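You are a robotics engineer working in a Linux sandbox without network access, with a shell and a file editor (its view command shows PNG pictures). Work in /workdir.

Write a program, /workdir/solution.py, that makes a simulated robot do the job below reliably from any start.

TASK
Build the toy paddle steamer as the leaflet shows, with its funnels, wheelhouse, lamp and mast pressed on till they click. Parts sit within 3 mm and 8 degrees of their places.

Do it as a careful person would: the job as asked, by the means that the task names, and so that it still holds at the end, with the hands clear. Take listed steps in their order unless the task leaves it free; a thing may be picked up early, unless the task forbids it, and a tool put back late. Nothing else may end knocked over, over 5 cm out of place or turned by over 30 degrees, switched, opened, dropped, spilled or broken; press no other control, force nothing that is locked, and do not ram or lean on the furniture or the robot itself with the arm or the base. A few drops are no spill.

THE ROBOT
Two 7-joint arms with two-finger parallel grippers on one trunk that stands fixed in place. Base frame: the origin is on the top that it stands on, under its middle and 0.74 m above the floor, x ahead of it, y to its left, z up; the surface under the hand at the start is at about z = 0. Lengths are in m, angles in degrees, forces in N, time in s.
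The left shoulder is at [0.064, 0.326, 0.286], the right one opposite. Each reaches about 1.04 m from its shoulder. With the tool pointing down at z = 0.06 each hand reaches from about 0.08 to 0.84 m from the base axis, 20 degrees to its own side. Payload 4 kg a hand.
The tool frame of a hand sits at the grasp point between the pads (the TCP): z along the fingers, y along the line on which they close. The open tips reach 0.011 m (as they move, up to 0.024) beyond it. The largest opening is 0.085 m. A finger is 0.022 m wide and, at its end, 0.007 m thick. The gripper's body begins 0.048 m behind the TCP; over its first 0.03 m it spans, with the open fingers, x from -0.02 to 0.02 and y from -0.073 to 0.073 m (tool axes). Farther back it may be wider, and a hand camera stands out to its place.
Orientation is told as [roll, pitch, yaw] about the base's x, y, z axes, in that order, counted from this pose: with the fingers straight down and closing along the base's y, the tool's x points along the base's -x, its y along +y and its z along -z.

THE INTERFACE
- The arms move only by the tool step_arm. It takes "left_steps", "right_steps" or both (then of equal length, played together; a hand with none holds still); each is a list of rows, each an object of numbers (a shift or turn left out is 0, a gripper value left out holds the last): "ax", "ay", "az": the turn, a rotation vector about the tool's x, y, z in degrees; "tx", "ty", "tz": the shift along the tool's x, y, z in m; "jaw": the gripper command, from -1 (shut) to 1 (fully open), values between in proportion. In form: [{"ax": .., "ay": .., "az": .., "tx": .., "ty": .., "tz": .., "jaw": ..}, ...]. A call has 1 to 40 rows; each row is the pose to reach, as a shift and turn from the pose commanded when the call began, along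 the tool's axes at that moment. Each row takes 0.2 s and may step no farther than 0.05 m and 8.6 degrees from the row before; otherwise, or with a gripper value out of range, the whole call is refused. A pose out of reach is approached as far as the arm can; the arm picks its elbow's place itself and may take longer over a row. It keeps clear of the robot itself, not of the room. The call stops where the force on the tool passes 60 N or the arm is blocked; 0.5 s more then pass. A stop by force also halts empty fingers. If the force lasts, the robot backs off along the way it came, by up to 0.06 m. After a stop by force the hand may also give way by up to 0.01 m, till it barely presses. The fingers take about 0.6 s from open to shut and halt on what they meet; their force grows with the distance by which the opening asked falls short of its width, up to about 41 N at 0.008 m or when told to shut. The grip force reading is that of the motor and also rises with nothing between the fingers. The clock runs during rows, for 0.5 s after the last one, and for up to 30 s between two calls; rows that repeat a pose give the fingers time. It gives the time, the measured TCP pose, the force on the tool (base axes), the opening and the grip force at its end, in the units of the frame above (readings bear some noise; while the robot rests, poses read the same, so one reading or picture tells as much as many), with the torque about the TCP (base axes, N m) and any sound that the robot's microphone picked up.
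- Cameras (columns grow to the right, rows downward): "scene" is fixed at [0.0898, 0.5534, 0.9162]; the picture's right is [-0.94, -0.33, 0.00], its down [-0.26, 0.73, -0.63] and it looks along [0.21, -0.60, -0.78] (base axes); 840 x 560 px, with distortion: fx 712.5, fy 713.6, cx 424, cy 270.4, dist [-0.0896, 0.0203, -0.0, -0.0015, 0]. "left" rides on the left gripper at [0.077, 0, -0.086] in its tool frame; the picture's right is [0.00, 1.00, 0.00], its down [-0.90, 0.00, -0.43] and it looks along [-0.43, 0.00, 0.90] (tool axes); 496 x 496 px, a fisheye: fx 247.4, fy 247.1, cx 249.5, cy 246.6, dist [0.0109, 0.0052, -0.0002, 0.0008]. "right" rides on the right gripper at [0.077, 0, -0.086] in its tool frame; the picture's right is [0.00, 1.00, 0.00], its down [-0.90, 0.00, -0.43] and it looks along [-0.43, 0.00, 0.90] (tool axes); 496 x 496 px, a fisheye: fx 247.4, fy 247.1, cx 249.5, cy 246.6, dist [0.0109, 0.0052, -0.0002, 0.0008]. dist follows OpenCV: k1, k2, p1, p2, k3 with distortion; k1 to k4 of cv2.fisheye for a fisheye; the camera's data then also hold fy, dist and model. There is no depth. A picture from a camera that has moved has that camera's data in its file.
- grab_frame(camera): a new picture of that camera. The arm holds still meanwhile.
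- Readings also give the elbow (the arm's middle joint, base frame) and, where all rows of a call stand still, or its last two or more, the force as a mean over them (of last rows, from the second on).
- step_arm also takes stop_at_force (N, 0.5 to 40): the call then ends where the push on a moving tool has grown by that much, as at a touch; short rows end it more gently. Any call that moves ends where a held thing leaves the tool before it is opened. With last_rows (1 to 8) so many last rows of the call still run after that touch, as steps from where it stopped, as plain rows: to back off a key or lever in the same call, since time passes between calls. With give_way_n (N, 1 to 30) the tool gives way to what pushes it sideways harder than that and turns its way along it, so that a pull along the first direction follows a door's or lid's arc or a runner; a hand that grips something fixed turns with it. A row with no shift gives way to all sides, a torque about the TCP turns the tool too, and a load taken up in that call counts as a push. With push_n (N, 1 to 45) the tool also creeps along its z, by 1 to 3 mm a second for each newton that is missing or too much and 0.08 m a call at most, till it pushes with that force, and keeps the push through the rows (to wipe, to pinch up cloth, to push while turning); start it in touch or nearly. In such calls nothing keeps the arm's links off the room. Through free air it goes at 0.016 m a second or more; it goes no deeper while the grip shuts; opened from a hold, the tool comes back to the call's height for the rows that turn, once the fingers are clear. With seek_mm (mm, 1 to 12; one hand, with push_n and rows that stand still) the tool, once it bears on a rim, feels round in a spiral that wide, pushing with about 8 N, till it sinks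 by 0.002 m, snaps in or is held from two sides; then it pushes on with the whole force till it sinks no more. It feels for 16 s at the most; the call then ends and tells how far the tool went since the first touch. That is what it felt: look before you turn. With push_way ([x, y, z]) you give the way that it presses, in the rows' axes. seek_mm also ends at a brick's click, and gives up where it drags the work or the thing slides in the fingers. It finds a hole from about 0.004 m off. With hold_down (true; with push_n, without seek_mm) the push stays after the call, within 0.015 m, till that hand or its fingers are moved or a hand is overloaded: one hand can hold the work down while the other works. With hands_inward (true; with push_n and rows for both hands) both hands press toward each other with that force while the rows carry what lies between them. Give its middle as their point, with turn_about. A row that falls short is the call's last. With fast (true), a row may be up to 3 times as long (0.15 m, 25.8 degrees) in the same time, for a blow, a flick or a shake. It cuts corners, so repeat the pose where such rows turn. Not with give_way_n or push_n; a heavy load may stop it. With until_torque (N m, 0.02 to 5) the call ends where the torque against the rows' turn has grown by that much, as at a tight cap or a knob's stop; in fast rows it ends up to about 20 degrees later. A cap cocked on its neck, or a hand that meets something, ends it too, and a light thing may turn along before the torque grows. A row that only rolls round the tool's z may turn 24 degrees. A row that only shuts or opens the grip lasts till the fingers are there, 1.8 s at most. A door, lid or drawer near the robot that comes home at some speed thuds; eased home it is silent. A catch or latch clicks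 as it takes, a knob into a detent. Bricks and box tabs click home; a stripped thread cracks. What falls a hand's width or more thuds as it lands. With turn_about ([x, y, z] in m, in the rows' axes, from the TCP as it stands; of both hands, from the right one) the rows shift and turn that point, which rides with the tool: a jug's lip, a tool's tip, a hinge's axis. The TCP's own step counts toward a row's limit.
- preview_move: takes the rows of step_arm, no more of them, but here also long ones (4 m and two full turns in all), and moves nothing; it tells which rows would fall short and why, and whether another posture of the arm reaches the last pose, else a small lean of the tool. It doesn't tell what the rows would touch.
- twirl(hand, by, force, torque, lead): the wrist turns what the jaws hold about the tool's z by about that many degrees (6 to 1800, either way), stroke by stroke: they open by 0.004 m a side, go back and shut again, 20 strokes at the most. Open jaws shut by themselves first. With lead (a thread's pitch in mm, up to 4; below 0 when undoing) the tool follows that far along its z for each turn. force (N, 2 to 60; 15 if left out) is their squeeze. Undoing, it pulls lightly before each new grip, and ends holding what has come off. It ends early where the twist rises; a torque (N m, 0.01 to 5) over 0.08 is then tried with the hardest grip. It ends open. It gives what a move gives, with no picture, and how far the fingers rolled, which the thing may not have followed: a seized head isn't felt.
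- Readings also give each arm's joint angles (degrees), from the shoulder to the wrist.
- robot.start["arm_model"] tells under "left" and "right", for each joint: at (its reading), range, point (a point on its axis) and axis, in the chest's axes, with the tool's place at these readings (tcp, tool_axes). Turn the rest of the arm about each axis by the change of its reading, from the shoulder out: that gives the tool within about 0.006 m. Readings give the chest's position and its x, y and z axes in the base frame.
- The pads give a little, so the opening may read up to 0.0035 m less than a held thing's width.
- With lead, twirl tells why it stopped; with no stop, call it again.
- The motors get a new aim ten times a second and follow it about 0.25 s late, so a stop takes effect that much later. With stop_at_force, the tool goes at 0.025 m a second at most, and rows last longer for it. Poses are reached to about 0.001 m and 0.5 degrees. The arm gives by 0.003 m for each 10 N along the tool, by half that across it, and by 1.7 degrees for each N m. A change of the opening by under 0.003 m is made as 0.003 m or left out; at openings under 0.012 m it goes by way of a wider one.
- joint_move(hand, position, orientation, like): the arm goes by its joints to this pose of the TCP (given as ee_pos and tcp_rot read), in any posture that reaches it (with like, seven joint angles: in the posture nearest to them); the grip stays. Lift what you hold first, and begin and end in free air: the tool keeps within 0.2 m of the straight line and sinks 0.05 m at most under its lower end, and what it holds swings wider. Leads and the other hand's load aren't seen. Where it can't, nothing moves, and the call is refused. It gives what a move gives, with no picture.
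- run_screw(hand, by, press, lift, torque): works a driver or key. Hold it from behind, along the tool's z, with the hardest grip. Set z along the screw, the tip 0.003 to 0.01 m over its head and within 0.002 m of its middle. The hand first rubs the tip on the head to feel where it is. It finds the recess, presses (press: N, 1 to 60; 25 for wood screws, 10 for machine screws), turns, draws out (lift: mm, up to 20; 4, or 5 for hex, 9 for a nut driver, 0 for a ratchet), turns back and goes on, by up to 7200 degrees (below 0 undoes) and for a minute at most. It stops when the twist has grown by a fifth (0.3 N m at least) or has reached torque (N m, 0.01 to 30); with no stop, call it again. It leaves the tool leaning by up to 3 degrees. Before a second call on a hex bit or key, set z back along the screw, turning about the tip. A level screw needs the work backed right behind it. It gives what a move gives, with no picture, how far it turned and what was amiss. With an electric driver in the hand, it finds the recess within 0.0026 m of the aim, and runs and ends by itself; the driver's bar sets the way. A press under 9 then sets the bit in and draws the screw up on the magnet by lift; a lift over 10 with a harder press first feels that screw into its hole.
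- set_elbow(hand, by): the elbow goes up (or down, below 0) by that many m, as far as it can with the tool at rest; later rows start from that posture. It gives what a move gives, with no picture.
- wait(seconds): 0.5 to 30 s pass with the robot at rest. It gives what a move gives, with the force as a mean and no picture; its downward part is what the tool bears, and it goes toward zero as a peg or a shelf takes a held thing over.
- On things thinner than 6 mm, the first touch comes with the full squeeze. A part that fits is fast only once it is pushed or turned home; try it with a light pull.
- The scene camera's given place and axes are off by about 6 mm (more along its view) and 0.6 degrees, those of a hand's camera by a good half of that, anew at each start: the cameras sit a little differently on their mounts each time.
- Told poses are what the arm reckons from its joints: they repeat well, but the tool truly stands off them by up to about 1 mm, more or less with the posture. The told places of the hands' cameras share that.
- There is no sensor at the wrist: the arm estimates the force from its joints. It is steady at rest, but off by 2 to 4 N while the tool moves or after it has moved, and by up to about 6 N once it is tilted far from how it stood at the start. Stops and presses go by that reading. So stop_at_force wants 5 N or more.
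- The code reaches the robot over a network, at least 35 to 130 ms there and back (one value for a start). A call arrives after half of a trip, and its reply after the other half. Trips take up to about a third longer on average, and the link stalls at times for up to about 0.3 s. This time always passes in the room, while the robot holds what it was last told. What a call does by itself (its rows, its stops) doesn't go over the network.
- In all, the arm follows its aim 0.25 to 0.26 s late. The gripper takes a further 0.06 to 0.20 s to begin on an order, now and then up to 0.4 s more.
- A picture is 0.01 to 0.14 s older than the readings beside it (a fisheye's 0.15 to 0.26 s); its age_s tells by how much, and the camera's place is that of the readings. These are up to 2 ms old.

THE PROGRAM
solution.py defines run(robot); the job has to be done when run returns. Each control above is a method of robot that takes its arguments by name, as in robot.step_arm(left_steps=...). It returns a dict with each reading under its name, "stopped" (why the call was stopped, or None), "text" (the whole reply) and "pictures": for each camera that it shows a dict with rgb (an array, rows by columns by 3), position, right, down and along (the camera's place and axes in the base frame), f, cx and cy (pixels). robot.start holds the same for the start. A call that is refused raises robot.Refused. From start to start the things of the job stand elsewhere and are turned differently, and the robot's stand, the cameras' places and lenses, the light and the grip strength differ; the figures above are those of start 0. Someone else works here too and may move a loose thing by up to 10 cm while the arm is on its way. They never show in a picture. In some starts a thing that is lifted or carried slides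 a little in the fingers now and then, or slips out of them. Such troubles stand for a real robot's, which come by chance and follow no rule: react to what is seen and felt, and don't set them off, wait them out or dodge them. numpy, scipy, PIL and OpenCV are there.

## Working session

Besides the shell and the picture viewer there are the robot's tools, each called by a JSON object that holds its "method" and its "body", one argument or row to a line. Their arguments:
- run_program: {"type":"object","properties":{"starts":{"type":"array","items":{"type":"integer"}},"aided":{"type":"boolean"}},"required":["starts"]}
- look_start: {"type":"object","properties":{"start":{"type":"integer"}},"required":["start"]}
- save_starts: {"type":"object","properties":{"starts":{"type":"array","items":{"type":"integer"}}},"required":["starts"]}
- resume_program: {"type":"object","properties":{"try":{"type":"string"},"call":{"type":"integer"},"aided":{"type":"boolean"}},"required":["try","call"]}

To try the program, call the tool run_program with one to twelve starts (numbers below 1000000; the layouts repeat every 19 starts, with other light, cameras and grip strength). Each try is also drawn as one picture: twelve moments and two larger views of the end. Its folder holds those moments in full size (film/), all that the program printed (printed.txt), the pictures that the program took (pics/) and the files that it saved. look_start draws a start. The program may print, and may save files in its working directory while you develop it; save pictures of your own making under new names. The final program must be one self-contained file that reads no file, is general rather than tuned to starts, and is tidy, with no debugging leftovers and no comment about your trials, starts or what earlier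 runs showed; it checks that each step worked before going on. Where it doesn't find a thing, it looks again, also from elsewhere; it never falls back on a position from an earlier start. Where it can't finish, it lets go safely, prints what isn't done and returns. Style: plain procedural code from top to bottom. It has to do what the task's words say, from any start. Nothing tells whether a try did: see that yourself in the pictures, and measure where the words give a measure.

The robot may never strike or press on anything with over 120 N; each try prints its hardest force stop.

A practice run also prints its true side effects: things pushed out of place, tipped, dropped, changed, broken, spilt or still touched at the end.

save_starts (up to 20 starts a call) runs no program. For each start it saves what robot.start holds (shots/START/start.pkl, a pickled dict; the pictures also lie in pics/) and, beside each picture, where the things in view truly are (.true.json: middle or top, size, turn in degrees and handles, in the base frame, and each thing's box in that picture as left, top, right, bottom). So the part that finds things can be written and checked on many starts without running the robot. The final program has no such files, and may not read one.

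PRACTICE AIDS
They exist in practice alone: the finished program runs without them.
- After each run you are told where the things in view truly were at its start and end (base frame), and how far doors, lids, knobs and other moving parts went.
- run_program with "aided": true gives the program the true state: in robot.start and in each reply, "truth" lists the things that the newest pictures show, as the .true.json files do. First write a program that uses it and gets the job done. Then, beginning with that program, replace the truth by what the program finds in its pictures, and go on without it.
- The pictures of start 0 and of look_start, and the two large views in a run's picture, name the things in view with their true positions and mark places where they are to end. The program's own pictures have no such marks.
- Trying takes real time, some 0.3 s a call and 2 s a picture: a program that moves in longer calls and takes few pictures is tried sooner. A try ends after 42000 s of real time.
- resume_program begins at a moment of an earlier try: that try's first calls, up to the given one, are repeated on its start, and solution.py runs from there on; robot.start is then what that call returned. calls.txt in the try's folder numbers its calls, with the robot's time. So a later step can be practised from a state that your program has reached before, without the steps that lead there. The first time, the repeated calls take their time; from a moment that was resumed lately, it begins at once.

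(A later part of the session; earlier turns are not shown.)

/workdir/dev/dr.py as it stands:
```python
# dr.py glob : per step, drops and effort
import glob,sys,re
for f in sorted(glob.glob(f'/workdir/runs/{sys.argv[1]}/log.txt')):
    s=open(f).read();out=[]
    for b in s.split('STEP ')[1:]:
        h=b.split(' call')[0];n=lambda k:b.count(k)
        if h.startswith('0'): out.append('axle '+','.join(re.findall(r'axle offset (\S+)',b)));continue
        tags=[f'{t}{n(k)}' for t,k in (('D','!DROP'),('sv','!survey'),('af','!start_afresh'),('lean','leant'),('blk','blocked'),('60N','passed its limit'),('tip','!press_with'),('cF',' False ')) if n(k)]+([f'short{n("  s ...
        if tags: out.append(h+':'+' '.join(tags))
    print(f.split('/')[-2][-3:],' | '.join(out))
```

```bash
cd /workdir; python dev/dr.py '039*'
```

```text
150 1 axle:D1 sv1 | 4 upper deck:D1 sv4 | axle 0.5
151 2 main deck:D1 sv2 short2
152 2 main deck:D1 sv1 | 3 saloon:D1 sv1 | 12 lamp:D1 sv1 | 14 white ring:D1 sv1 | 16 mast:D1 sv1 | 17 flag:D1 sv1 | axle -2.6,0.6
153 3 saloon:D1 sv1 | 11 lifeboat:D1 sv2 | 12 lamp:D1 sv1 | 15 barrel:D1 sv1 | 16 mast:D1 sv1 | 17 flag:D1 sv1 | axle 0.5
154 2 main deck:D1 sv1 | 6 funnel:D1 sv1 | 9 wheelhouse:short2 | 11 lifeboat:D1 sv1 | 12 lamp:D1 sv1 tip1 | 14 white ring:D1 sv1 | 16 mast:D1 sv1 | 17 flag:D1 sv1 | axle 0.6
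155 2 main deck:D1 sv1 | 7 funnel top:D1 sv1 | 9 wheelhouse:D1 sv1 short5 held5 | 14 white ring:D1 sv4 | 15 barrel:D1 sv1 | 16 mast:D1 sv1 | 17 flag:D1 sv1 | axle 0.9
156 5 funnel:D1 sv1 tip1 | 7 funnel top:D1 sv1 | 9 wheelhouse:D1 sv1 | 12 lamp:D1 sv1 | 16 mast:D1 sv1 | 17 flag:D1 sv1 | axle -0.5
157 2 main deck:D1 sv1 | 6 funnel:D1 sv1 tip1 | 7 funnel top:D1 sv1 | 8 funnel top:D1 sv6 cF2 | axle 0.3
158 1 axle:D1 sv1 | 5 funnel:D1 sv1 tip1 | 7 funnel top:D1 sv1 cF1 | 8 funnel top:sv1 | 10 roof:D1 sv1 | 16 mast:D1 sv1 tip1 | 17 flag:D1 sv1 | axle 0.0
159 1 axle:D1 sv1 | 2 main deck:D1 sv6 cF1
160 1 axle:D1 sv1 | 3 saloon:D1 sv1 | 4 upper deck:D1 sv1 | 8 funnel top:D1 sv2 | 11 lifeboat:D1 sv1 | 16 mast:D1 sv1 | 17 flag:D1 sv1 | axle 0.8
161 1 axle:D1 sv1 | 6 funnel:D1 sv1 | 10 roof:D1 sv1 | 14 white ring:D1 sv1 | 16 mast:D1 sv1 | 17 flag:D1 sv1 | axle 1.1
```

```bash
cd /workdir && ls && wc -l src/* && ls runs | tail -20 && cat dev/mk.py
```

```text
data
dev
pics
runs
shots
solution.py
src
start0
tab.py
    89 src/10_geometry.py
    94 src/20_shapes.py
   145 src/30_parts.py
    86 src/40_robot.py
   109 src/50_cameras.py
    79 src/55_fitting.py
    67 src/58_maps.py
   375 src/60_finding.py
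   262 src/70_planning.py
   222 src/80_moving.py
   231 src/85_tracking.py
   396 src/90_building.py
  2155 total
036_start144
036_start145
036_start146
036_start147
036_start148
036_start149
037_start144
038_start140
039_start150
039_start151
039_start152
039_start153
039_start154
039_start155
039_start156
039_start157
039_start158
039_start159
039_start160
039_start161
# mk.py [until] [run call] : dev build ; mk.py final : clean build
import sys,glob,base64
a=sys.argv[1:];s=''.join(open(f).read() for f in sorted(glob.glob('/workdir/src/*.py'))).rstrip()+'\n'
if a!=['final']:
    s=s.replace('(place_costs, _)','(place_costs, places)').replace('best = {"hand": hand,','best = {"cost": costs[i], "place": places[i][0] @ shift(grasp["offsets"][i]), "hand": hand,')
    s+=open('/workdir/dev/wrap.py').read()+f"UNTIL={a[0] if a else 99}\n"
    s+=f"CALL={a[2]};STATE={base64.b64encode(open(f'/workdir/runs/{a[1]}/cell{a[2]}.pkl','rb').read())!r}\n" if len(a)>1 else "CALL=0;STATE=None\n"
compile(s,'s','exec');open('/workdir/solution.py','w').write(s)
```

```bash
cd /workdir && cat src/10* src/20* src/30*
```

```text
"""Builds the toy paddle steamer in the order of its leaflet.

The hands' cameras find the parts by their paints and edges. Each part is taken, measured in the fingers together
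with the boat, lowered over its peg, pressed if it has to click, and looked at again before the next one is begun.
A "thing" is a dict with a kind and a pose; the "cell" is a dict with the robot and all that is known of the table.
"""
from functools import lru_cache
from itertools import product
from operator import itemgetter

import cv2
import numpy as np
from numpy.linalg import inv as inverse
from scipy.spatial import ConvexHull
from scipy.spatial.transform import Rotation

MM = 0.001
X, Y, Z = np.eye(3)
HANDS = ("left", "right")
DOWN = np.diag([-1.0, 1.0, -1.0, 1.0])


# ---------------------------------------------------------------- poses (4 x 4 matrices)

def shift(*vector):
    pose = np.eye(4)
    pose[:3, 3] = np.ravel(vector)
    return pose


def turn(axis, degrees):
    pose = np.eye(4)
    pose[:3, :3] = cv2.Rodrigues(unit(axis) * np.radians(degrees))[0]
    return pose


def frame(x, y, z, origin):
    pose = np.eye(4)
    pose[:3] = np.column_stack([x, y, z, origin])
    return pose


def apply(pose, points):
    return points @ pose[:3, :3].T + pose[:3, 3]


def nudge(twist, pivot):
    """A shift (first three numbers) and a rotation vector (last three) about a pivot."""
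    pose = np.eye(4)
    pose[:3, :3] = cv2.Rodrigues(np.array(twist[3:], float))[0]
    pose[:3, 3] = pivot - pose[:3, :3] @ pivot + twist[:3]
    return pose


def rotation_between(a, b):
    return Rotation.from_matrix(b[:3, :3] @ a[:3, :3].T).as_rotvec()


def gap(a, b):
    """Distance and angle (degrees) between two poses."""
    cosine = (np.sum(a[:3, :3] * b[:3, :3]) - 1) / 2
    return length(a[:3, 3] - b[:3, 3]), np.degrees(np.arccos(np.clip(cosine, -1, 1)))


def blend(a, b, share):
    return nudge(share * np.r_[b[:3, 3] - a[:3, 3], rotation_between(a, b)], a[:3, 3]) @ a


def length(vectors):
    return np.sqrt(np.sum(np.square(vectors), axis=-1))


def unit(vectors):
    vectors = np.asarray(vectors, float)
    return vectors / (length(vectors)[..., None] + 1e-12)


def angle(a, b):
    return np.degrees(np.arccos(np.clip(unit(a) @ unit(b), -1, 1)))


def heading(vector):
    return np.degrees(np.arctan2(vector[1], vector[0]))


def wrap(degrees, period=360):
    return (degrees + period / 2) % period - period / 2


# ---------------------------------------------------------------- shapes (in mm)

def along_edges(starts, ends, spacing):
    """Points spread over line segments, with the segment and the length that each stands for."""
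    sizes = length(ends - starts)
    counts = np.maximum(1, np.round(sizes / spacing)).astype(int)
    which = np.repeat(np.arange(len(counts)), counts)
    share = np.concatenate([(np.arange(n) + 0.5) / n for n in counts])
    return starts[which] + (ends - starts)[which] * share[:, None], which, (sizes / counts)[which]


def solid(corners, paint):
    """A convex piece: its corners, its faces and the edges between them."""
    corners = np.array(corners, float) * MM
    hull = ConvexHull(corners)
    normals = hull.equations[:, :3]
    edges = [[*corners[np.delete(hull.simplices[i], k)], normals[i], normals[j]]
             for i, neighbours in enumerate(hull.neighbors) for k, j in enumerate(neighbours)
             if j > i and normals[i] @ normals[j] < 0.99999]
    middle = (corners.max(0) + corners.min(0)) / 2
    return {"corners": corners[hull.vertices], "edges": np.array(edges), "paint": paint,
            "planes": np.unique(hull.equations.round(6), axis=0),
            "triangles": corners[hull.simplices], "normals": normals,
            "middle": middle, "radius": length(corners - middle).max()}


def mark(outline, normal):
    """The outline of a hole or a printed patch on a face."""
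    outline = np.array(outline, float) * MM
    return {"edges": np.array([[a, b, normal, unit(outline.mean(0) - (a + b) / 2)]
                               for a, b in zip(outline, np.roll(outline, -1, 0))])}


def circle(diameter, z, x=0.0, sides=28):
    around = np.linspace(0, 2 * np.pi, sides, endpoint=False)
    radius = diameter / 2 * (1 + 3.3 / sides ** 2)
    return np.column_stack([x + radius * np.cos(around), radius * np.sin(around), np.full(sides, z)])


def turned(profile, paint, x=0.0, y=0.0):
    """A round piece from (diameter, height) pairs."""
    sides = 28 if max(d for d, _ in profile) > 12 else 16
    return solid(np.vstack([circle(d, z, x, sides) for d, z in profile]) + y * Y, paint)


def slab(outline, low, high, paint):
    return solid([(x, y, z) for x, y in outline for z in (low, high)], paint)


def mirrored(half):
    return [(x, side * y) for x, y in half for side in (1, -1)]


def rounded(back, front, half_width, radius):
    arc = np.radians(np.linspace(0, 90, 5))
    return mirrored([(end + way * radius * (np.cos(a) - 1), half_width + radius * (np.sin(a) - 1))
                     for end, way in ((back, -1), (front, 1)) for a in arc])


def bore(diameter, height, x=0.0):
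    return [mark(circle(diameter, 0, x), -Z), mark(circle(diameter, height, x), Z)]


def skin_of(piece, spacing):
    """Points spread evenly over a piece's faces, with their normals."""
    a, b, c = piece["triangles"].transpose(1, 0, 2)
    areas = np.cumsum(length(np.cross(b - a, c - a)) / 2)
    steps = np.arange(0.5, areas[-1] / spacing ** 2)
    which = np.searchsorted(areas, steps * spacing ** 2)
    u, v = np.sqrt(steps[:, None] * 0.7548777 % 1), steps[:, None] * 0.5698403 % 1
    return a[which] + u * (b - a)[which] + u * v * (c - b)[which], piece["normals"][which]


def model(solids, marks, spacing, edges_from=-np.inf, bulk=()):
    """Edge samples to see a part by, and surface samples to avoid it by. Bulk is only avoided."""
    pieces = solids + marks
    edges = np.concatenate([piece["edges"] for piece in pieces])
    owner = np.concatenate([np.full(len(piece["edges"]), i) for i, piece in enumerate(pieces)])
    samples = along_edges(edges[:, 0], edges[:, 1], spacing * MM)
    points, which, sizes = (column[samples[0][:, 2] > edges_from * MM] for column in samples)
    edges, owner = edges[which], owner[which]
    sharp = np.sum(edges[:, 2] * edges[:, 3], 1) < 0.6
    corners = np.vstack([piece["corners"] for piece in [*solids, *bulk]])
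    middle = (corners.max(0) + corners.min(0)) / 2
    skins = [skin_of(piece, 2 * spacing * MM) for piece in solids]
    skin, normals = (np.vstack(column) for column in zip(*skins))
    return {"solids": solids, "points": points, "sizes": sizes, "printed": owner >= len(solids), "sharp": sharp,
            "tangents": unit(edges[:, 1] - edges[:, 0]), "face_a": edges[:, 2], "face_b": edges[:, 3],
            "paint": solids[0]["paint"],
            "skin": skin, "normals": normals, "cloud": np.vstack([corners, skin, points[sharp][::2]]),
            "skin paints": np.repeat([piece["paint"] for piece in solids], [len(s) for s, _ in skins]),
            "corners": corners, "middle": middle, "radius": length(corners - middle).max()}


# ---------------------------------------------------------------- the kit
# Each part's frame has its origin under its socket, z up and x toward the bow.

POST, WHEEL_FACE = 22, 60.1
ON_PENNANT = turn(Y, -10.8) @ turn(X, 90)
HULL_TOP, DECK, SALOON, UPPER = 40.3, 10.0, 26.0, 8.0
BOARD, BOARD_PEGS = (150, 360, 9), ((100, -260), (100, -315))
HULL_LINE = [(-117.1, 8), (-115, 19.7), (-108.8, 29), (-100, 33.8), (-80, 36.7), (-50, 37.2), (-4.8, 37.6),
             (4.8, 37.6), (40, 37.3), (70, 36.5), (95, 34.4), (120, 28.3), (140, 19.1), (154.1, 9.6), (160.2, 2)]


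def hull_shape():
    layers = ((HULL_TOP, 1, 1), (8.6, 0.92, 0.934), (0, 0.85, 0.76))
    solids = [solid([(x if abs(x) < 10 else x * long, y * wide, z) for z, long, wide in layers
                     for x, y in mirrored(HULL_LINE) if x * side > 0], "red") for side in (-1, 1)]
    solids.append(slab(mirrored([(-5, 36), (5, 36)]), 8, 31, "red"))
    solids += [peg(9.7, HULL_TOP, 100, "red", x) for x in (-POST, POST)]
    return model(solids, [], 2.5, edges_from=HULL_TOP - 1)


def axle_shape():
    def drum(diameter, ends, paint, sides):
        return solid(np.vstack([circle(diameter, y, 0, sides) for y in ends])[:, [0, 2, 1]], paint)
    wheels = [drum(51, (41.8 * side, WHEEL_FACE * side), "yellow", 28) for side in (1, -1)]
    rims = [dict(wheel, edges=wheel["edges"][np.ptp(wheel["edges"][:, :2, 1], axis=1) < MM]) for wheel in wheels]
    return model(rims + [drum(4, (-42, 42), "steel", 12)], [], 2,
                 bulk=[drum(55.5, (y - 3, y + 3), "yellow", 40) for y in (-55, -47, 47, 55)])


def post_holes(height):
    return bore(11.1, height, -POST) + bore(11.1, height, POST)


def peg(diameter, low, high, paint, x=0.0, y=0.0):
    return turned([(diameter, low), (diameter, high - 3), (diameter - 2, high)], paint, x, y)


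def deck_shape():
    stern = [(x, y) for x, y in rounded(-110.3, 0, 29, 12) if x < -50]
    plate = slab(stern + mirrored([(90, 29), (125.4, 21), (149, 6)]), 0, DECK, "tan")
    pegs = [peg(9.7, DECK, 32, "tan", -92), peg(7.8, DECK, 20, "tan", 98), peg(7.8, DECK, 22, "tan", 131)]
    return model([plate] + pegs, post_holes(DECK), 2)


def saloon_shape():
    return model([slab(rounded(-60, 60, 23, 8), 0, SALOON, "white")], post_holes(SALOON), 2)


def upper_deck_shape():
    return model([slab(rounded(-76, 76, 27, 12), 0, UPPER, "blue"), peg(8, UPPER, 17, "blue", -56),
                  slab(mirrored([(50.3, 5.7), (61.7, 5.7)]), UPPER, 15, "blue")], post_holes(UPPER), 1.5)


def funnel_shape():
    return model([turned([(24, 0), (24, 36)], "yellow"), turned([(15, 36), (15, 42.5), (13.3, 44.7)], "yellow")],
                 bore(11, 36)[:1], 1.5)


def ring_shape(profile, hole, paint):
    return model([turned(profile, paint)], bore(hole, profile[-1][1]), 1.2)


def wheelhouse_shape():
    socket = mark([(-6.4, -6.4, 0), (6.4, -6.4, 0), (6.4, 6.4, 0), (-6.4, 6.4, 0)], -Z)
    pane = ((-1, 13), (1, 13), (1, 22), (-1, 22))
    windows = [mark([(15 * side, 11 * u, z) for u, z in pane], side * X) for side in (1, -1)]
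    windows += [mark([(9 * u, 17 * side, z) for u, z in pane], side * Y) for side in (1, -1)]
    return model([slab(rounded(-15, 15, 17, 4), 0, 26, "glazed"), peg(8, 26, 44, "glazed")], [socket] + windows, 1.3)


def lifeboat_shape():
    thwarts = [mark([(x, side * y, 13) for x, y in ((-7, 8.8), (7, 8.8), (7, 13.2), (-7, 13.2))], Z)
               for side in (1, -1)]
    return model([slab(mirrored([(-11, 11), (11, 11), (-1.3, 24.8), (1.3, 24.8)]), 0, 13, "orange")],
                 bore(9, 13) + thwarts, 1.2)


def lamp_shape():
    return model([turned([(16, 0), (16, 13.5), (14.6, 16), (9, 19.5)], "green")], bore(9, 20)[:1], 1)


def mast_shape():
    return model([turned([(16, 0), (16, 19.7), (10, 23.5)], "white"), turned([(10, 23), (10, 59.5)], "white"),
                  peg(6.3, 59.5, 82, "white")], bore(9, 20)[:1], 1.5)


def flag_shape():
    pennant = solid([(x, y, z) for x, z in ((-6, 1.3), (-6, 18.7), (-32, 10)) for y in (-0.9, 0.9)], "green")
    return model([turned([(13.8, 0), (13.8, 20)], "green"), pennant], bore(7.2, 20), 1)


@lru_cache(maxsize=None)
def shape_of(kind):
    buoy = [(23, 0), (26.6, 1.3), (27.8, 3.2), (27.8, 5.8), (26.6, 7.7), (23, 9)]
    rings = {"funnel top": ([(25.8, 0), (25.8, 12)], 16, "black"),
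             "roof": ([(40, 0), (40, 9)], 9, "red"),
             "orange ring": (buoy, 12, "orange"), "white ring": (buoy, 12, "white"),
             "barrel": ([(17.2, 0), (20.7, 7.5), (20.7, 12.5), (17.2, 20)], 9, "brown")}
    if kind in rings:
        return ring_shape(*rings[kind])
    if kind == "board":
        return model([slab(mirrored([(-BOARD[0], BOARD[1]), BOARD[:2]]), 0, BOARD[2], "grey")], [], 4,
                     bulk=[peg(8, 14, 21, "tan", x, y) for x, y in BOARD_PEGS])
    if kind == "arm base":
        return model([turned([(94, 0), (94, 340)], "white")], [], 6)
    if kind == "trunk":
        return model([turned([(104, 0), (104, 90)], "grey"), slab(rounded(-150, 70, 50, 20), 85, 125, "black"),
                      turned([(40, 125), (40, 600)], "black")], [], 6)
    if kind == "leaflet":
        return model([solid([(x, y, z) for x, z in ((0, 0), (142, 270), (178, 0)) for y in (-209, 209)],
                            "paper")], [], 8)
    return {"hull": hull_shape, "axle": axle_shape, "main deck": deck_shape, "saloon": saloon_shape,
            "upper deck": upper_deck_shape, "funnel": funnel_shape, "wheelhouse": wheelhouse_shape,
            "lifeboat": lifeboat_shape, "lamp": lamp_shape, "mast": mast_shape, "flag": flag_shape}[kind]()


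BIG = ("main deck", "saloon", "upper deck", "axle")
SMALL = ("funnel", "lifeboat", "orange ring", "wheelhouse", "white ring", "roof", "lamp", "flag", "barrel",
         "funnel top", "mast")
DECKS = ("main deck", "upper deck")
FLAT = DECKS + ("saloon", "lifeboat")
ROUND = ("funnel", "funnel top", "roof", "lamp", "orange ring", "white ring", "barrel", "mast")
REVERSIBLE = ("funnel top", "roof", "orange ring", "white ring", "barrel", "flag")
TWO_ENDED = ("axle", "saloon", "lifeboat", "board")


@lru_cache(maxsize=None)
def symmetries(kind):
    """The moves, in its own frame, that leave a part looking the same."""
    spins = [turn(Z, a) for a in range(0, 360, 15 if kind in ROUND else 180 if kind in TWO_ENDED else 360)]
    if kind == "axle":
        return [spin @ turn(Y, a) for spin in spins for a in range(0, 360, 15)]
    flip = shift(2 * shape_of(kind)["middle"] * Z) @ turn(X, 180)
    return spins + [spin @ flip for spin in spins if kind in REVERSIBLE]


def nearest_twin(kind, pose, like):
    """Of the poses in which a part looks as it does in this one, that which is turned least from another."""
    pose = min((pose @ same for same in symmetries(kind)), key=lambda twin: gap(twin, like)[1])
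    if kind in ROUND + ("axle",):
        axis = Y if kind == "axle" else Z
        pose = pose @ turn(axis, np.degrees(rotation_between(pose, like) @ pose[:3, :3] @ axis))
    return pose
```

```bash
cd /workdir && cat src/85* src/90*
```

```text
# ---------------------------------------------------------------- the boat

# The leaflet's steps: the part, the step whose part carries it (0 is the hull), its place on that part (x and z),
# how far it goes down over its peg (all in mm), and whether it clicks.
STACK = HULL_TOP + DECK + SALOON + UPPER
STEPS = (("hull", None, 0, 0, 0, False),
         ("axle", 0, 0, 32.3, 10, False),
         ("main deck", 0, 0, HULL_TOP, 60, False),
         ("saloon", 0, 0, HULL_TOP + DECK, 50, False),
         ("upper deck", 0, 0, STACK - UPPER, 24, False),
         ("funnel", 0, -POST, STACK, 16, True),
         ("funnel", 0, POST, STACK, 16, True),
         ("funnel top", 5, 0, 36, 9, False),
         ("funnel top", 6, 0, 36, 9, False),
         ("wheelhouse", 4, 56, UPPER, 7, True),
         ("roof", 9, 0.4, 26, 18, False),
         ("lifeboat", 4, -56, UPPER, 9, False),
         ("lamp", 9, 0, 35, 9, True),
         ("orange ring", 2, -92, DECK, 22, False),
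         ("white ring", 2, -92, DECK + 8.7, 13, False),
         ("barrel", 2, 98, DECK, 10, False),
         ("mast", 2, 131, DECK, 12, True),
         ("flag", 16, 0, 59.5, 23, False))


def place_of(cell, step):
    _, carrier, x, z, _, _ = STEPS[step]
    pose = cell["boat"][carrier]["pose"] @ shift(x * MM, 0, z * MM)
    if STEPS[carrier][0] in ROUND:
        pose[:3, :3] = cell["boat"][0]["pose"][:3, :3]
    return pose


def goals_of(cell, step):
    return [place_of(cell, step) @ same for same in symmetries(STEPS[step][0])]


def in_place(cell, thing, step, proud=0.0):
    """Whether all of a part is close to its place, or at most so much higher."""
    corners = shape_of(thing["kind"])["corners"]
    place = nearest_twin(thing["kind"], place_of(cell, step), thing["pose"])
    place = shift(np.clip(thing["pose"][2, 3] - place[2, 3], 0, proud) * Z) @ place
    return (length(apply(place, corners) - apply(thing["pose"], corners)).max() < 2.8 * MM
            and gap(place, thing["pose"])[1] < 7)


def rides_on(step, carrier):
    return step == carrier or (step > 0 and rides_on(STEPS[step][1], carrier))


def boat_freedoms(cell):
    """The whole boat may have slid on the board, and each part, with all that it carries, has a little play."""
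    boat, freedoms = cell["boat"], []
    for step, thing in sorted(boat.items()):
        riders = [boat[other] for other in boat if rides_on(other, step)]
        if step:
            thing["pose"] = frame(*thing["pose"][:3, :3].T, place_of(cell, step)[:3, 3])
        slide, spin = (0.3, 0.7) if step else (3, 1.5)
        freedoms.append(freedom(riders, thing["pose"], (slide, slide, 0), (0, 0, spin)))
    return freedoms


def track_boat(cell, views):
    """Fit the boat to pictures; if it has been pushed, search by its paints. Gives the share of edges that match."""
    parts = list(cell["boat"].values())
    began = [dict(thing) for thing in parts]

    def match(push):
        for thing, was in zip(parts, began):
            thing["pose"] = push @ was["pose"]
        fit(cell, views, boat_freedoms(cell), (8, 5, 3, 2))
        return sum(thing["matched"] for thing in parts) / (sum(thing["shown"] for thing in parts) + 60)

    score = match(np.eye(4))
    if score < 0.5:
        bright = [thing for thing in began if thing["kind"] in ("hull", "axle", "main deck", "upper deck")]
        push = cover_paints(cell, views, bright, np.array([0.04, 0.04, 0, 0, 0, 0.2]))
        best = max((push @ shift(began[0]["pose"][:3, :2] @ offset * MM)
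                    for offset in product((-14, -7, 0, 7, 14), (-5, 0, 5))), key=match)
        score = match(best if match(best) > max(0.35, score + 0.1) else np.eye(4))
    return score


def in_the_way(cell, step):
    """The other loose parts that lie where a step's part has to go."""
    kind = STEPS[step][0]
    points = cloud_of([{"kind": kind, "pose": place_of(cell, step)}])
    return [thing for thing in loose_parts(cell) if thing["kind"] != kind
            and (height_map([thing], 4 * MM)[map_cells(points)] > points[:, 2] - 2 * MM).any()]


def add_to_boat(cell, thing, step):
    place = place_of(cell, step)
    skew = rotation_between(place, nearest_twin(thing["kind"], thing["pose"], place))[2]
    thing.update(pose=place @ turn(Z, np.degrees(skew)), views=[])
    cell["boat"][step] = thing


# ---------------------------------------------------------------- keeping track of the parts

SURVEY = ((0.54, 0.34, 0.26, 30, 0), (0.36, 0.3, 0.22, 30, 0), (0.25, 0.22, 0.2, 0, -15))
OVER_BOARD = ((0.33, 0.05, 0.19, 0, 0), (0.32, 0.08, 0.19, 90, 10), (0.33, 0.05, 0.19, 180, 0))


def convincing(thing):
    return thing["score"] > (0.4 if thing["kind"] in ("hull", "mast") else 0.5)


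def loose_parts(cell, kinds=BIG + SMALL):
    return [thing for thing in cell["things"]
            if thing["kind"] in kinds and "hand" not in thing and not among(thing, cell["boat"].values())]


def without(cell, *things):
    return dict(cell, things=[other for other in cell["things"] if not among(other, things)])


def forget(cell, thing):
    cell.update(without(cell, thing))


def around(point, radius):
    return np.array([point[:2] - radius, point[:2] + radius])


def look_over_table(cell, aside):
    """Pictures of the whole table, taken from the survey's stops or some way aside from them."""
    views = []
    for hand, stop in product(HANDS, SURVEY + OVER_BOARD):
        travel(cell, hand, shift(aside) @ tool_at(hand, *stop), OPEN)
        views.append(look(cell, hand))
        cell["lenses"][hand] = dict(views[-1], rgb=None), inverse(pose_of(cell, hand)) @ views[-1]["told"]
    return views


def find_missing(cell, views, kinds, area):
    """Search for each part whose place is not known: on the table, on other things, where last held, on its peg."""
    for kind in kinds:
        for _ in range(sum(row[0] == kind for row in STEPS) - sum(thing["kind"] == kind for thing in cell["things"])):
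            found = [search(cell, views, kind, area)]
            if found[0]["score"] < 0.8:
                parts = [thing for thing in cell["things"] if "halo" not in thing]
                found.append(search(dict(cell, relief=height_map(parts, 0)), views, kind, area))
                found += [search(cell, views, kind, around(spot, 0.08 + shape_of(kind)["radius"]))
                          for which, spot in cell["last held"].items() if which == kind]
                found += [try_pose(cell, views, kind, place_of(cell, step)) for step, row in enumerate(STEPS)
                          if row[0] == kind and row[1] in cell["boat"] and step not in cell["boat"]]
            thing = max(found, key=SCORE)
            if cell["effort"] > 1 and thing["score"] < (1 if kind in BIG else 0.8):
                thing = search_propped(cell, views, thing)
            if convincing(thing):
                right_way_round(cell, thing["views"], thing)
                cell["things"].append(thing)


def survey(cell, aside):
    """Look over the table, calibrate the cameras on the three big parts, and find the rest. False without a hull."""
    for hand in HANDS:
        straighten(cell, hand, tool_at(hand, *SURVEY[0]))
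    views = look_over_table(cell, aside)
    central = views[3:6] + views[9:]
    balance_colours(cell, views[1:6] + views[7:])
    cell["board"] = find_board(cell, views)
    big = [search(cell, central, "hull")]
    if not convincing(big[0]):
        return False
    cell["slack"] = 0.45
    fit(cell, views, [resting_freedom(cell, big[0], 5)], (16, 12, 8, 5, 3, 2), calibrate=True)
    cell["things"].append(big[0])
    cell["boat"][0] = big[0]
    for kind in BIG[:2]:
        big += filter(convincing, [search(cell, central, kind)])
    fit(cell, views, [resting_freedom(cell, thing, 5) for thing in big], calibrate=True)
    cell["things"] += big[1:]
    cell["board"] = find_board(cell, views)
    for view in views:
        view["maps"].clear()
    cell["things"].append(find_leaflet(cell, views))
    find_missing(cell, views, BIG + SMALL, WORKSPACE)
    return True


def survey_again(cell, aside):
    """Check on the boat and on the loose parts, but for those under a big one, and search for what is not in place."""
    views = look_over_table(cell, aside)
    track_boat(cell, views)
    for kinds, lids in ((BIG, ()), (SMALL, BIG)):
        covered = height_map(loose_parts(cell, lids), 10 * MM) > 0
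        for thing in loose_parts(cell, kinds):
            found = try_pose(without(cell, thing), views, thing["kind"], thing["pose"])
            if found["score"] > (0.95 if kinds is BIG else 0.8):
                thing.update(found)
            elif not covered[map_cells(centre_of(thing))]:
                forget(cell, thing)
        find_missing(cell, views, kinds, WITHIN_REACH)


def look_closely(cell, thing, view):
    """Correct a loose part's pose from a close picture. Forget the part if it is not there or anywhere near."""
    kind, others, radius = thing["kind"], without(cell, thing), shape_of(thing["kind"])["radius"]
    views = [view] + thing["views"][:3]
    found = try_pose(others, views, kind, thing["pose"])
    nearby = search(others, views, kind, around(centre_of(thing), radius + 20 * MM))
    found = nearby if nearby["score"] > found["score"] + 0.03 else found
    fit(others, [view], [freedom([found], shift(centre_of(found)), (3, 3, 0), (0, 0, 3))], (6, 3, 2))
    there, found["score"] = presence(others, [view], found) > 0.4, resemblance(others, [view], found)
    if not there or found["score"] < 0.85:
        moved = search(others, [view], kind, around(centre_of(thing), radius + 0.13))
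        if convincing(moved) and moved["score"] > found["score"] + 0.15 * there:
            there, found = True, moved
    if there:
        right_way_round(others, [view], found)
        thing.update(found)
    else:
        forget(cell, thing)
    return there


def check_neighbours(cell, thing, view):
    """Someone may have moved the parts that lay round this one."""
    for other in loose_parts(without(cell, thing)):
        points = apply(other["pose"], shape_of(other["kind"])["skin"][::10])
        if (length(centre_of(other) - centre_of(thing)) < 0.16
                and in_sight(view, camera_of(cell, view), points, without(cell, other)["things"]).mean() > 0.7):
            found = try_pose(without(cell, other), [view], other["kind"], other["pose"])
            if presence(without(cell, other), [view], found) < 0.25:
                moved = search(without(cell, other), [view], other["kind"], around(centre_of(other), 0.16))
                if convincing(moved):
                    other.update(moved)


# ---------------------------------------------------------------- taking a part and setting it down

def holding(cell, thing):
    return "hand" in thing and abs(width_of(cell, thing["hand"]) - thing["width"]) < 6 * MM


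def way_out(cell, thing, pose, opening):
    """The direction for the fingers to leave a part by: up along their pads, or straight back under an overhang."""
    cloud, steps = cloud_of(without(cell, thing)["things"]), np.arange(10, 90, 10) * MM
    return max(unit(Z - pose[2, 1] * pose[:3, 1]), -pose[:3, 2],
               key=lambda way: clearance(pose, opening, np.outer(steps, way @ pose[:3, :3]), cloud, 4 * MM).min())


def plan_step(cell, thing, step):
    """How to take a part: for its place on the boat if that can be done well, else to lay it handier first.

    In a tight spot a small part may be taken askew, since it turns to fit the pads as they shut.
    """
    choices = [(goals_of(cell, step), True, 0)] if thing["kind"] == STEPS[step][0] else []
    lies = handy_lies(cell, thing) if thing.get("laid", 0) < 4 else []
    choices += [(goals, False, skew) for skew in (0, 20, -20) for goals in lies if not skew or thing["kind"] in SMALL]
    for budget, (goals, direct, skew) in product((7.5, 18), choices):
        gripped = nudge(np.r_[0 * Z, np.radians(skew) * Z], centre_of(thing)) @ thing["pose"]
        plan = plan_move(cell, thing, gripped, goals, budget)
        if plan:
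            way = way_out(cell, thing, plan["pick"], plan["opening"])
            lift = (25 if way[2] > 0.99 else 65) * MM
            hover = cloud_of([thing])[:, 2].max() - plan["pick"][2, 3] + lift + 20 * MM
            return dict(plan, direct=direct, gripped=gripped, way=way, lift=lift, hover=hover)
    return None


def poise_fingertips(cell, thing, poses, back):
    """Shut a hand and bring it to the handiest of these poses at a part, but some way back. Gives hand and pose."""
    site = site_of(cell, thing, [thing["pose"]])
    choices = [choice for choice in product(HANDS, poses) if strain(*choice) < np.inf]
    if choices:
        hand, pose = min(choices, key=lambda choice: strain(*choice) + 6 * failed_at(cell, *choice)
                         + min(9, crowding(cell, site, choice[1], 0, NO_OFFSET, 0)[0]))
        if travel(cell, hand, shift(back) @ pose, 0):
            return hand, pose
        start_afresh(cell, hand, pose)
    return None, None


def draw_out(cell, thing):
    """Draw a part that the fingers cannot get round toward open ground, with their shut tips on top of it."""
    cloud, others = cloud_of([thing]), without(cell, thing)["things"]
    gaps, obstacles = gap_map(others, centre_of(thing)[2]), cloud_of(others)
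    way = max((turn(Z, bearing)[:3, 0] for bearing in range(0, 360, 15)),
              key=lambda way: sum(np.sqrt(gaps[map_cells(cloud + mm * MM * way)]).mean() for mm in (8, 20, 40)))
    top, poses = np.r_[centre_of(thing)[:2], cloud[:, 2].max()], []
    for lean, yaw in product((0, 20, 40), range(0, 360, 45)):
        attitude = turn(np.cross(Z, way), lean) @ turn(Z, heading(way) + yaw) @ DOWN
        tips = apply(attitude, hand_points(0, 1.0))
        pose = shift(top - tips[tips[:, 2] < tips[:, 2].min() + MM].mean(0)) @ attitude
        if clearance(pose, 0, NO_OFFSET, obstacles)[0] > MM:
            poses.append(pose)
    hand, pose = poise_fingertips(cell, thing, poses, 30 * MM * Z)
    if hand:
        move(cell, hand, [shift(-5 * MM * Z) @ pose], 2 * MM, stop_at_force=6)
        pressed = shift(-MM * Z) @ pose_of(cell, hand)
        move(cell, hand, [pressed, shift(40 * MM * way) @ pressed], 3 * MM, stop_at_force=20)
        rise(cell, hand, 50 * MM, step=15 * MM)


def hover_over(cell, thing, step):
    """Bring a hand over a part till a close picture bears the plan out. Gives that plan, or None."""
    plan = plan_step(cell, thing, step)
    if not plan:
        hand = "left" if centre_of(thing)[1] > 0 else "right"
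        park(cell, OTHER[hand])
        view = look_across(cell, hand, cloud_of([thing])[::20], [])
        if not look_closely(cell, thing, view):
            return None
        plan = plan_step(cell, thing, step)
    for _ in range(5):
        if not plan:
            if gap(thing["pose"], place_of(cell, step))[0] > 30 * MM:
                draw_out(cell, thing)
            forget(cell, thing)
            break
        hand, pick = plan["hand"], plan["pick"]
< truncated lines 315-320 >
...           break
        check_neighbours(cell, thing, view)
        plan = plan_step(cell, thing, step)
        if plan and plan["hand"] == hand and np.all(np.less(gap(plan["pick"], pick), (10 * MM, 20))):
            return plan
    return None


def take(cell, thing, plan):
    """Go down to a part, grip it and lift it clear. True if it is in the hand."""
    hand, pick = plan["hand"], plan["pick"]
    poised = shift((plan["hover"] - 10 * MM) * plan["way"]) @ pick
    move(cell, hand, [poised, poised], opening=plan["opening"])
    move(cell, hand, [pick], 5 * MM, stop_at_force=8)
    if gap(pose_of(cell, hand), pick)[0] < 2.5 * MM:
        set_fingers(cell, hand, plan["width"] - 10 * MM)
        thing.update(hand=hand, width=plan["width"], pick=pick, pose=plan["gripped"])
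        if holding(cell, thing):
            move(cell, hand, [shift(plan["lift"] * plan["way"]) @ pick], 10 * MM)
            return holding(cell, thing)
        del thing["hand"]
    cell["failures"].append((hand, pick))
    thing["views"] = []
    set_fingers(cell, hand, plan["opening"])
    move(cell, hand, [poised], 15 * MM)
    return False


def let_go(cell, thing):
    hand = thing.pop("hand")
    thing["views"], cell["last held"][thing["kind"]] = [], centre_of(thing)
    set_fingers(cell, hand, max(thing["width"], width_of(cell, hand)) + 2 * RELEASE)
    pose = pose_of(cell, hand)
    move(cell, hand, [shift(50 * MM * way_out(cell, thing, pose, width_of(cell, hand))) @ pose], 15 * MM)


def find_in_fingers(cell, thing, views, pads):
    """Try the ways that a held part may have slid or swung between the pads, the slighter ones first."""
    others, tries = without(cell, thing), []
    for tilts in ((0, -14, 14), (-28, 28, -42, 42)):
        for x, z, tilt in product((0, -6, 6), (0, -6, 6), tilts):
            twist = np.array([x * MM, 0, z * MM, 0, np.radians(tilt), 0])
            slid = dict(thing, pose=motion(pads, twist) @ thing["pose"])
            fit(others, views, [freedom([slid], pads, (3, 1, 3), (1, 5, 3))], (8, 5, 3, 2))
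            slid["score"] = presence(others, views, slid)
            unlikely = min(0.12, np.divide(gap(slid["pose"], thing["pose"]), (0.08, 200)).sum())
            tries.append((slid["score"] - unlikely, slid))
        best = max(tries, key=itemgetter(0))[1]
        if best["score"] > 0.4:
            break
    thing.update(best)


def measure_in_hand(cell, thing, landmarks, sides):
    """Find how a held part sits in the fingers, and where the boat is, from both hands. False if it does not show."""
    hand, skin = thing["hand"], shape_of(thing["kind"])["skin"]
    views = [look(cell, hand)]
    points = np.vstack([apply(thing["pose"], skin[::len(skin) // 40]), landmarks])
    for _ in range(sides):
        views.append(look_across(cell, OTHER[hand], points, [view["told"][:3, 3] for view in views]))
    if not holding(cell, thing):
        return False
    pads = pose_of(cell, hand) @ shift(0, 0, tip_reach(thing["width"]) - 5 * MM)
    find_in_fingers(cell, thing, views, pads)
    right_way_round(without(cell, thing), views, thing)
    tracked = track_boat(cell, views) > 0.25
    fit(cell, views, boat_freedoms(cell) + [freedom([thing], pads, (2, 0.7, 2), (0.7, 3, 2))], (3, 2, 2))
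    return tracked and thing["score"] > 0.25


def lay_over(cell, thing):
    """Lower the held end of a deck that stands on its other end. It swivels between the pads as it goes down."""
    tool, began = pose_of(cell, thing["hand"]), thing["pose"]
    pads, corners = apply(tool, (tip_reach(thing["width"]) - 7 * MM) * Z), cloud_of([thing])
    righting, steepening = (unit(np.cross(axis, goal)) * np.radians(angle(axis, goal))
                            for axis, goal in ((began[:3, 2], Z), (tool[:3, 2], -Z)))
    tips = {share: nudge(np.r_[0 * Z, share * righting], corners[corners[:, 2].argmin()])
            for share in np.linspace(0.06, 0.96, 16)}
    arc = [nudge(np.r_[(apply(tip, pads) - pads) * [1.15, 1.15, 1], share * steepening], pads) @ tool
           for share, tip in tips.items()]
    move(cell, thing["hand"], arc, 10 * MM, stop_at_force=25)
    thing["pose"] = tips[max(tips)] @ began


def set_down(cell, thing):
    """Lay a held part on a free spot of the board, or else back where it was taken."""
    hand = thing["hand"]
    releases = [best_release(cell, thing, goals) for goals in handy_lies(cell, thing)]
    for pose in [pose for pose, cost in releases if cost < 14] + [thing["pick"]]:
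        if holding(cell, thing) and travel(cell, hand, shift(20 * MM * Z) @ pose):
            move(cell, hand, [shift(4 * MM * Z) @ pose, shift(MM * Z) @ pose, shift(-2 * MM * Z) @ pose], 3 * MM,
                 stop_at_force=6)
            if thing["kind"] in DECKS and abs(thing["pose"][2, 0]) > 0.7 and pose is not thing["pick"]:
                lay_over(cell, thing)
            break
    let_go(cell, thing)
    thing.update(pose=settle(cell, thing["kind"], thing["pose"]), laid=thing.get("laid", 0) + 1)


# ---------------------------------------------------------------- putting a part on the boat

def line_up(cell, thing, step, sides):
    """Hold a part just over its peg, measure both in the same pictures, and give the tool pose that seats it."""
    hand, kind, depth = thing["hand"], thing["kind"], STEPS[step][4]
    above = shift(((depth + 7) * MM + 0.08 * shape_of(kind)["radius"]) * Z)
    seated = None
    for _ in range(5):
        if seated is None:
            seated, cost = best_release(cell, thing, goals_of(cell, step))
            if cost == np.inf or not holding(cell, thing):
                break
            if not travel(cell, hand, above @ seated):
                if holding(cell, thing):
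                    start_afresh(cell, hand, seated)
                seated = None
                continue
        if not measure_in_hand(cell, thing, apply(place_of(cell, step), circle(20, depth, sides=12) * MM), sides):
            break
        goal = nearest_twin(kind, place_of(cell, step), thing["pose"])
        seated, cost = best_release(cell, thing, [goal])
        if cost == np.inf or np.any(np.greater(gap(above @ goal, thing["pose"]), (30 * MM, 45))):
            seated = None
        elif np.all(np.less(gap(above @ goal, thing["pose"]), (4 * MM, 3))):
            return seated
        else:
            move(cell, hand, [above @ seated])
    return None


def lower_onto_peg(cell, hand, seated, depth):
    """Let a held part down gently, and more firmly if it sticks on its peg. Gives how many mm short it stopped."""
    def down(heights, step, force):
        move(cell, hand, [shift(height * MM * Z) @ seated for height in heights], step * MM, stop_at_force=force)
        return (pose_of(cell, hand)[2, 3] - seated[2, 3]) / MM

    short = down((depth + 5, depth - 4), 2, 7)
    if short < depth - 2:
        short = down((3, 1, -1), 4, 7)
    return down((1, -1), 3, 12) if 2.5 < short < depth - 2 else short


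def push_of(cell, hand):
    return cell["reading"][hand + "_wrist_force"][2]


def press(cell, hand):
    """Push down, a little harder at a time, till there is a click, and steer against the arm's drift. Then ease off."""
    began, steered = pose_of(cell, hand)[:3, 3], np.zeros(3)
    for _ in range(32):
        if not cell["clicked"] and push_of(cell, hand) < 47:
            steer = np.clip(steered + (began - pose_of(cell, hand)[:3, 3]) * (X + Y), -5 * MM, 5 * MM) - steered
            steered += steer
            move(cell, hand, [shift(steer - 1.5 * MM * Z) @ cell["aims"][hand]], MM)
    for _ in range(4):
        command(cell, "wait", seconds=0.5)
        if push_of(cell, hand) < 8:
            break
        steered /= 2
        move(cell, hand, [shift(0.25 * MM * push_of(cell, hand) * Z - steered) @ cell["aims"][hand]])
    cell["aims"][hand] = pose_of(cell, hand)
    return cell["clicked"]


def press_with_fingertips(cell, thing):
    """Press a part that stands on its peg home with the shut fingers."""
    top = apply(thing["pose"], shape_of(thing["kind"])["corners"][:, 2].max() * Z)
    poses = [shift(top + tip_reach(0) * Z) @ turn(Z, yaw) @ DOWN for yaw in range(0, 360, 30)]
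    hand, pose = poise_fingertips(cell, thing, poses, 12 * MM * Z)
    if hand:
        cell["clicked"] = False
        move(cell, hand, [shift(-2 * MM * Z) @ pose], 2 * MM, stop_at_force=7)
        thing.update(clicked=press(cell, hand), pressed=thing.get("pressed", 0) + 1)
        rise(cell, hand, 30 * MM)


def true_up(cell, hand, step):
    """The decks can swivel a little on their posts. Steer one back onto the hull's middle line by a part on it."""
    for _ in range(3):
        fit(cell, [look(cell, either) for either in HANDS], boat_freedoms(cell))
        hull = cell["boat"][0]["pose"]
        aside = (inverse(hull) @ place_of(cell, step))[1, 3]
        if not 0.8 * MM < abs(aside) < 5 * MM:
            break
        move(cell, hand, [shift(-aside * hull[:3, 1]) @ cell["aims"][hand]], MM)


def inspect(cell, thing, step, views):
    """Measure where a part sits that was let go over its peg. False if it does not show there."""
    track_boat(cell, views)
    place, others = nearest_twin(thing["kind"], place_of(cell, step), thing["pose"]), without(cell, thing)
    tries = [dict(thing, pose=pose, views=views) for pose in (place, thing["pose"])]
    for found, bonus in zip(tries, (0.05, 0)):
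        fit(others, views, boat_freedoms(cell) + [freedom([found], found["pose"], 2, (1.5, 1.5, 5))])
        found["score"] = presence(others, views, found) + bonus
    thing.update(max(tries, key=SCORE))
    return thing["score"] > 0.35


def fit_part(cell, thing, step):
    """Put a held part over its peg, press it if it clicks, let go and look. It stays in the hand if it won't go on."""
    hand, (_, _, _, _, depth, clicks) = thing["hand"], STEPS[step]
    for attempt, (x, y) in enumerate(((0, 0), (0, 0), (0.9, 0.5), (-0.9, 0.5), (0, -1))):
        seated = line_up(cell, thing, step, 2 if attempt else 1)
        if seated is None:
            return
        cell["clicked"] = False
        short = lower_onto_peg(cell, hand, shift(x * MM, y * MM, 0) @ seated, depth)
        if not holding(cell, thing):
            return
        if short < 2.5 or (short < depth - 3.5 and (attempt > 1 or shape_of(thing["kind"])["radius"] < 0.05)):
            thing["clicked"] = clicks and press(cell, hand)
            if thing["kind"] in ("lamp", "mast", "flag"):
                true_up(cell, hand, step)
            let_go(cell, thing)
            if not inspect(cell, thing, step, [look(cell, either) for either in HANDS]) and not thing["clicked"]:
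                forget(cell, thing)
            return
        rise(cell, hand, (depth + 6 - short) * MM, step=6 * MM)


def do_step(cell, step):
    """Get a step's part into its place, whatever happens to it on the way. True if it is there."""
    kind, _, _, _, depth, clicks = STEPS[step]
    cell["failures"], surveys, puzzled = [], 0, False
    for _ in range(24):
        thing = min(loose_parts(cell, [kind]), key=lambda thing: gap(thing["pose"], place_of(cell, step))[0],
                    default=None)
        if puzzled or not thing:
            surveys, puzzled = surveys + 1, False
            if surveys > 6:
                break
            cell["effort"] = 2 + surveys // 3
            survey_again(cell, 0.03 * turn(Z, 100 * surveys)[:3, 0] + 0.01 * Z)
            cell["effort"] = 1
        elif thing.get("clicked") or (in_place(cell, thing, step) and (not clicks or thing.get("pressed"))):
            add_to_boat(cell, thing, step)
            return True
        elif clicks and in_place(cell, thing, step, (depth - 3) * MM):
            press_with_fingertips(cell, thing)
        else:
            thing = (in_the_way(cell, step) + [thing])[0]
            plan = hover_over(cell, thing, step)
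            if plan and take(cell, thing, plan) and plan["direct"]:
                fit_part(cell, thing, step)
                puzzled = holding(cell, thing)
            if holding(cell, thing):
                set_down(cell, thing)
            elif "hand" in thing:
                let_go(cell, thing)
                forget(cell, thing)
                puzzled = True
    return False


def axle_offset(cell):
    """Look at the wheels from two sides. Gives how far the axle has slid along its slot."""
    axle, views, fits = cell["boat"][1], [], []
    for hand in HANDS:
        views.append(look_across(cell, hand, cloud_of([axle])[::40], [view["told"][:3, 3] for view in views]))
    track_boat(cell, views)
    for guess in (-3, 0, 3):
        freedoms = boat_freedoms(cell)
        axle["pose"] = axle["pose"] @ shift(0, guess * MM, 0)
        fit(cell, views, freedoms + [freedom([axle], axle["pose"], (0, 3, 0), 0)])
        fits.append((axle["matched"], (inverse(place_of(cell, 1)) @ axle["pose"])[1, 3]))
    return max(fits)[1]


def centre_axle(cell):
    """Pressing on the boat can shift the axle. Push it back by the face of a wheel. True if it is in the middle."""
    cell["failures"], aside = [], axle_offset(cell)
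    for _ in range(4):
        if abs(aside) < 1.3 * MM:
            break
        outward = np.sign(aside) * place_of(cell, 1)[:3, 1]
        face = place_of(cell, 1)[:3, 3] + (WHEEL_FACE + 11) * MM * outward + (tip_reach(0) - 5 * MM) * Z
        poses = [shift(face) @ turn(Z, heading(outward) + yaw) @ DOWN for yaw in (0, 180)]
        hand, pose = poise_fingertips(cell, cell["boat"][1], poses, 14 * MM * outward)
        if hand:
            move(cell, hand, [pose], 2 * MM, stop_at_force=8)
            move(cell, hand, [shift(8 * MM * outward) @ pose])
            rise(cell, hand, 60 * MM, step=15 * MM)
        aside = axle_offset(cell)
    return abs(aside) < 2.5 * MM


def new_cell(robot):
    fixtures = [{"kind": "arm base", "pose": shift(shoulder_of(hand) * [1, 1, 0]), "halo": 8 * MM} for hand in HANDS]
    return {"robot": robot, "reading": robot.start, "board": None, "boat": {}, "failures": [], "clicked": False,
            "things": fixtures + [{"kind": "trunk", "pose": np.eye(4), "halo": 8 * MM}],
            "aims": {hand: tool_pose(robot.start, hand) for hand in HANDS}, "last held": {},
            "greys": {}, "lenses": {}, "mounts": {hand: np.eye(4) for hand in HANDS}, "slack": 4, "effort": 1}


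def run(robot):
    cell = new_cell(robot)
    if survey(cell, 0 * Z) or survey(cell, 0.03 * (Z - X)):
        for step in range(len(cell["boat"]), len(STEPS)):
            if not do_step(cell, step):
                break
    faults = [kind + " not fitted" for step, (kind, *_) in enumerate(STEPS) if step not in cell["boat"]]
    faults += [thing["kind"] + " did not click" for step, thing in cell["boat"].items()
               if STEPS[step][5] and not thing.get("clicked")]
    if 2 in cell["boat"] and not centre_axle(cell):
        faults.append("axle not centred")
    for hand in HANDS:
        park(cell, hand)
    print("Not done: " + ", ".join(faults) if faults else "The steamer is built.")
```

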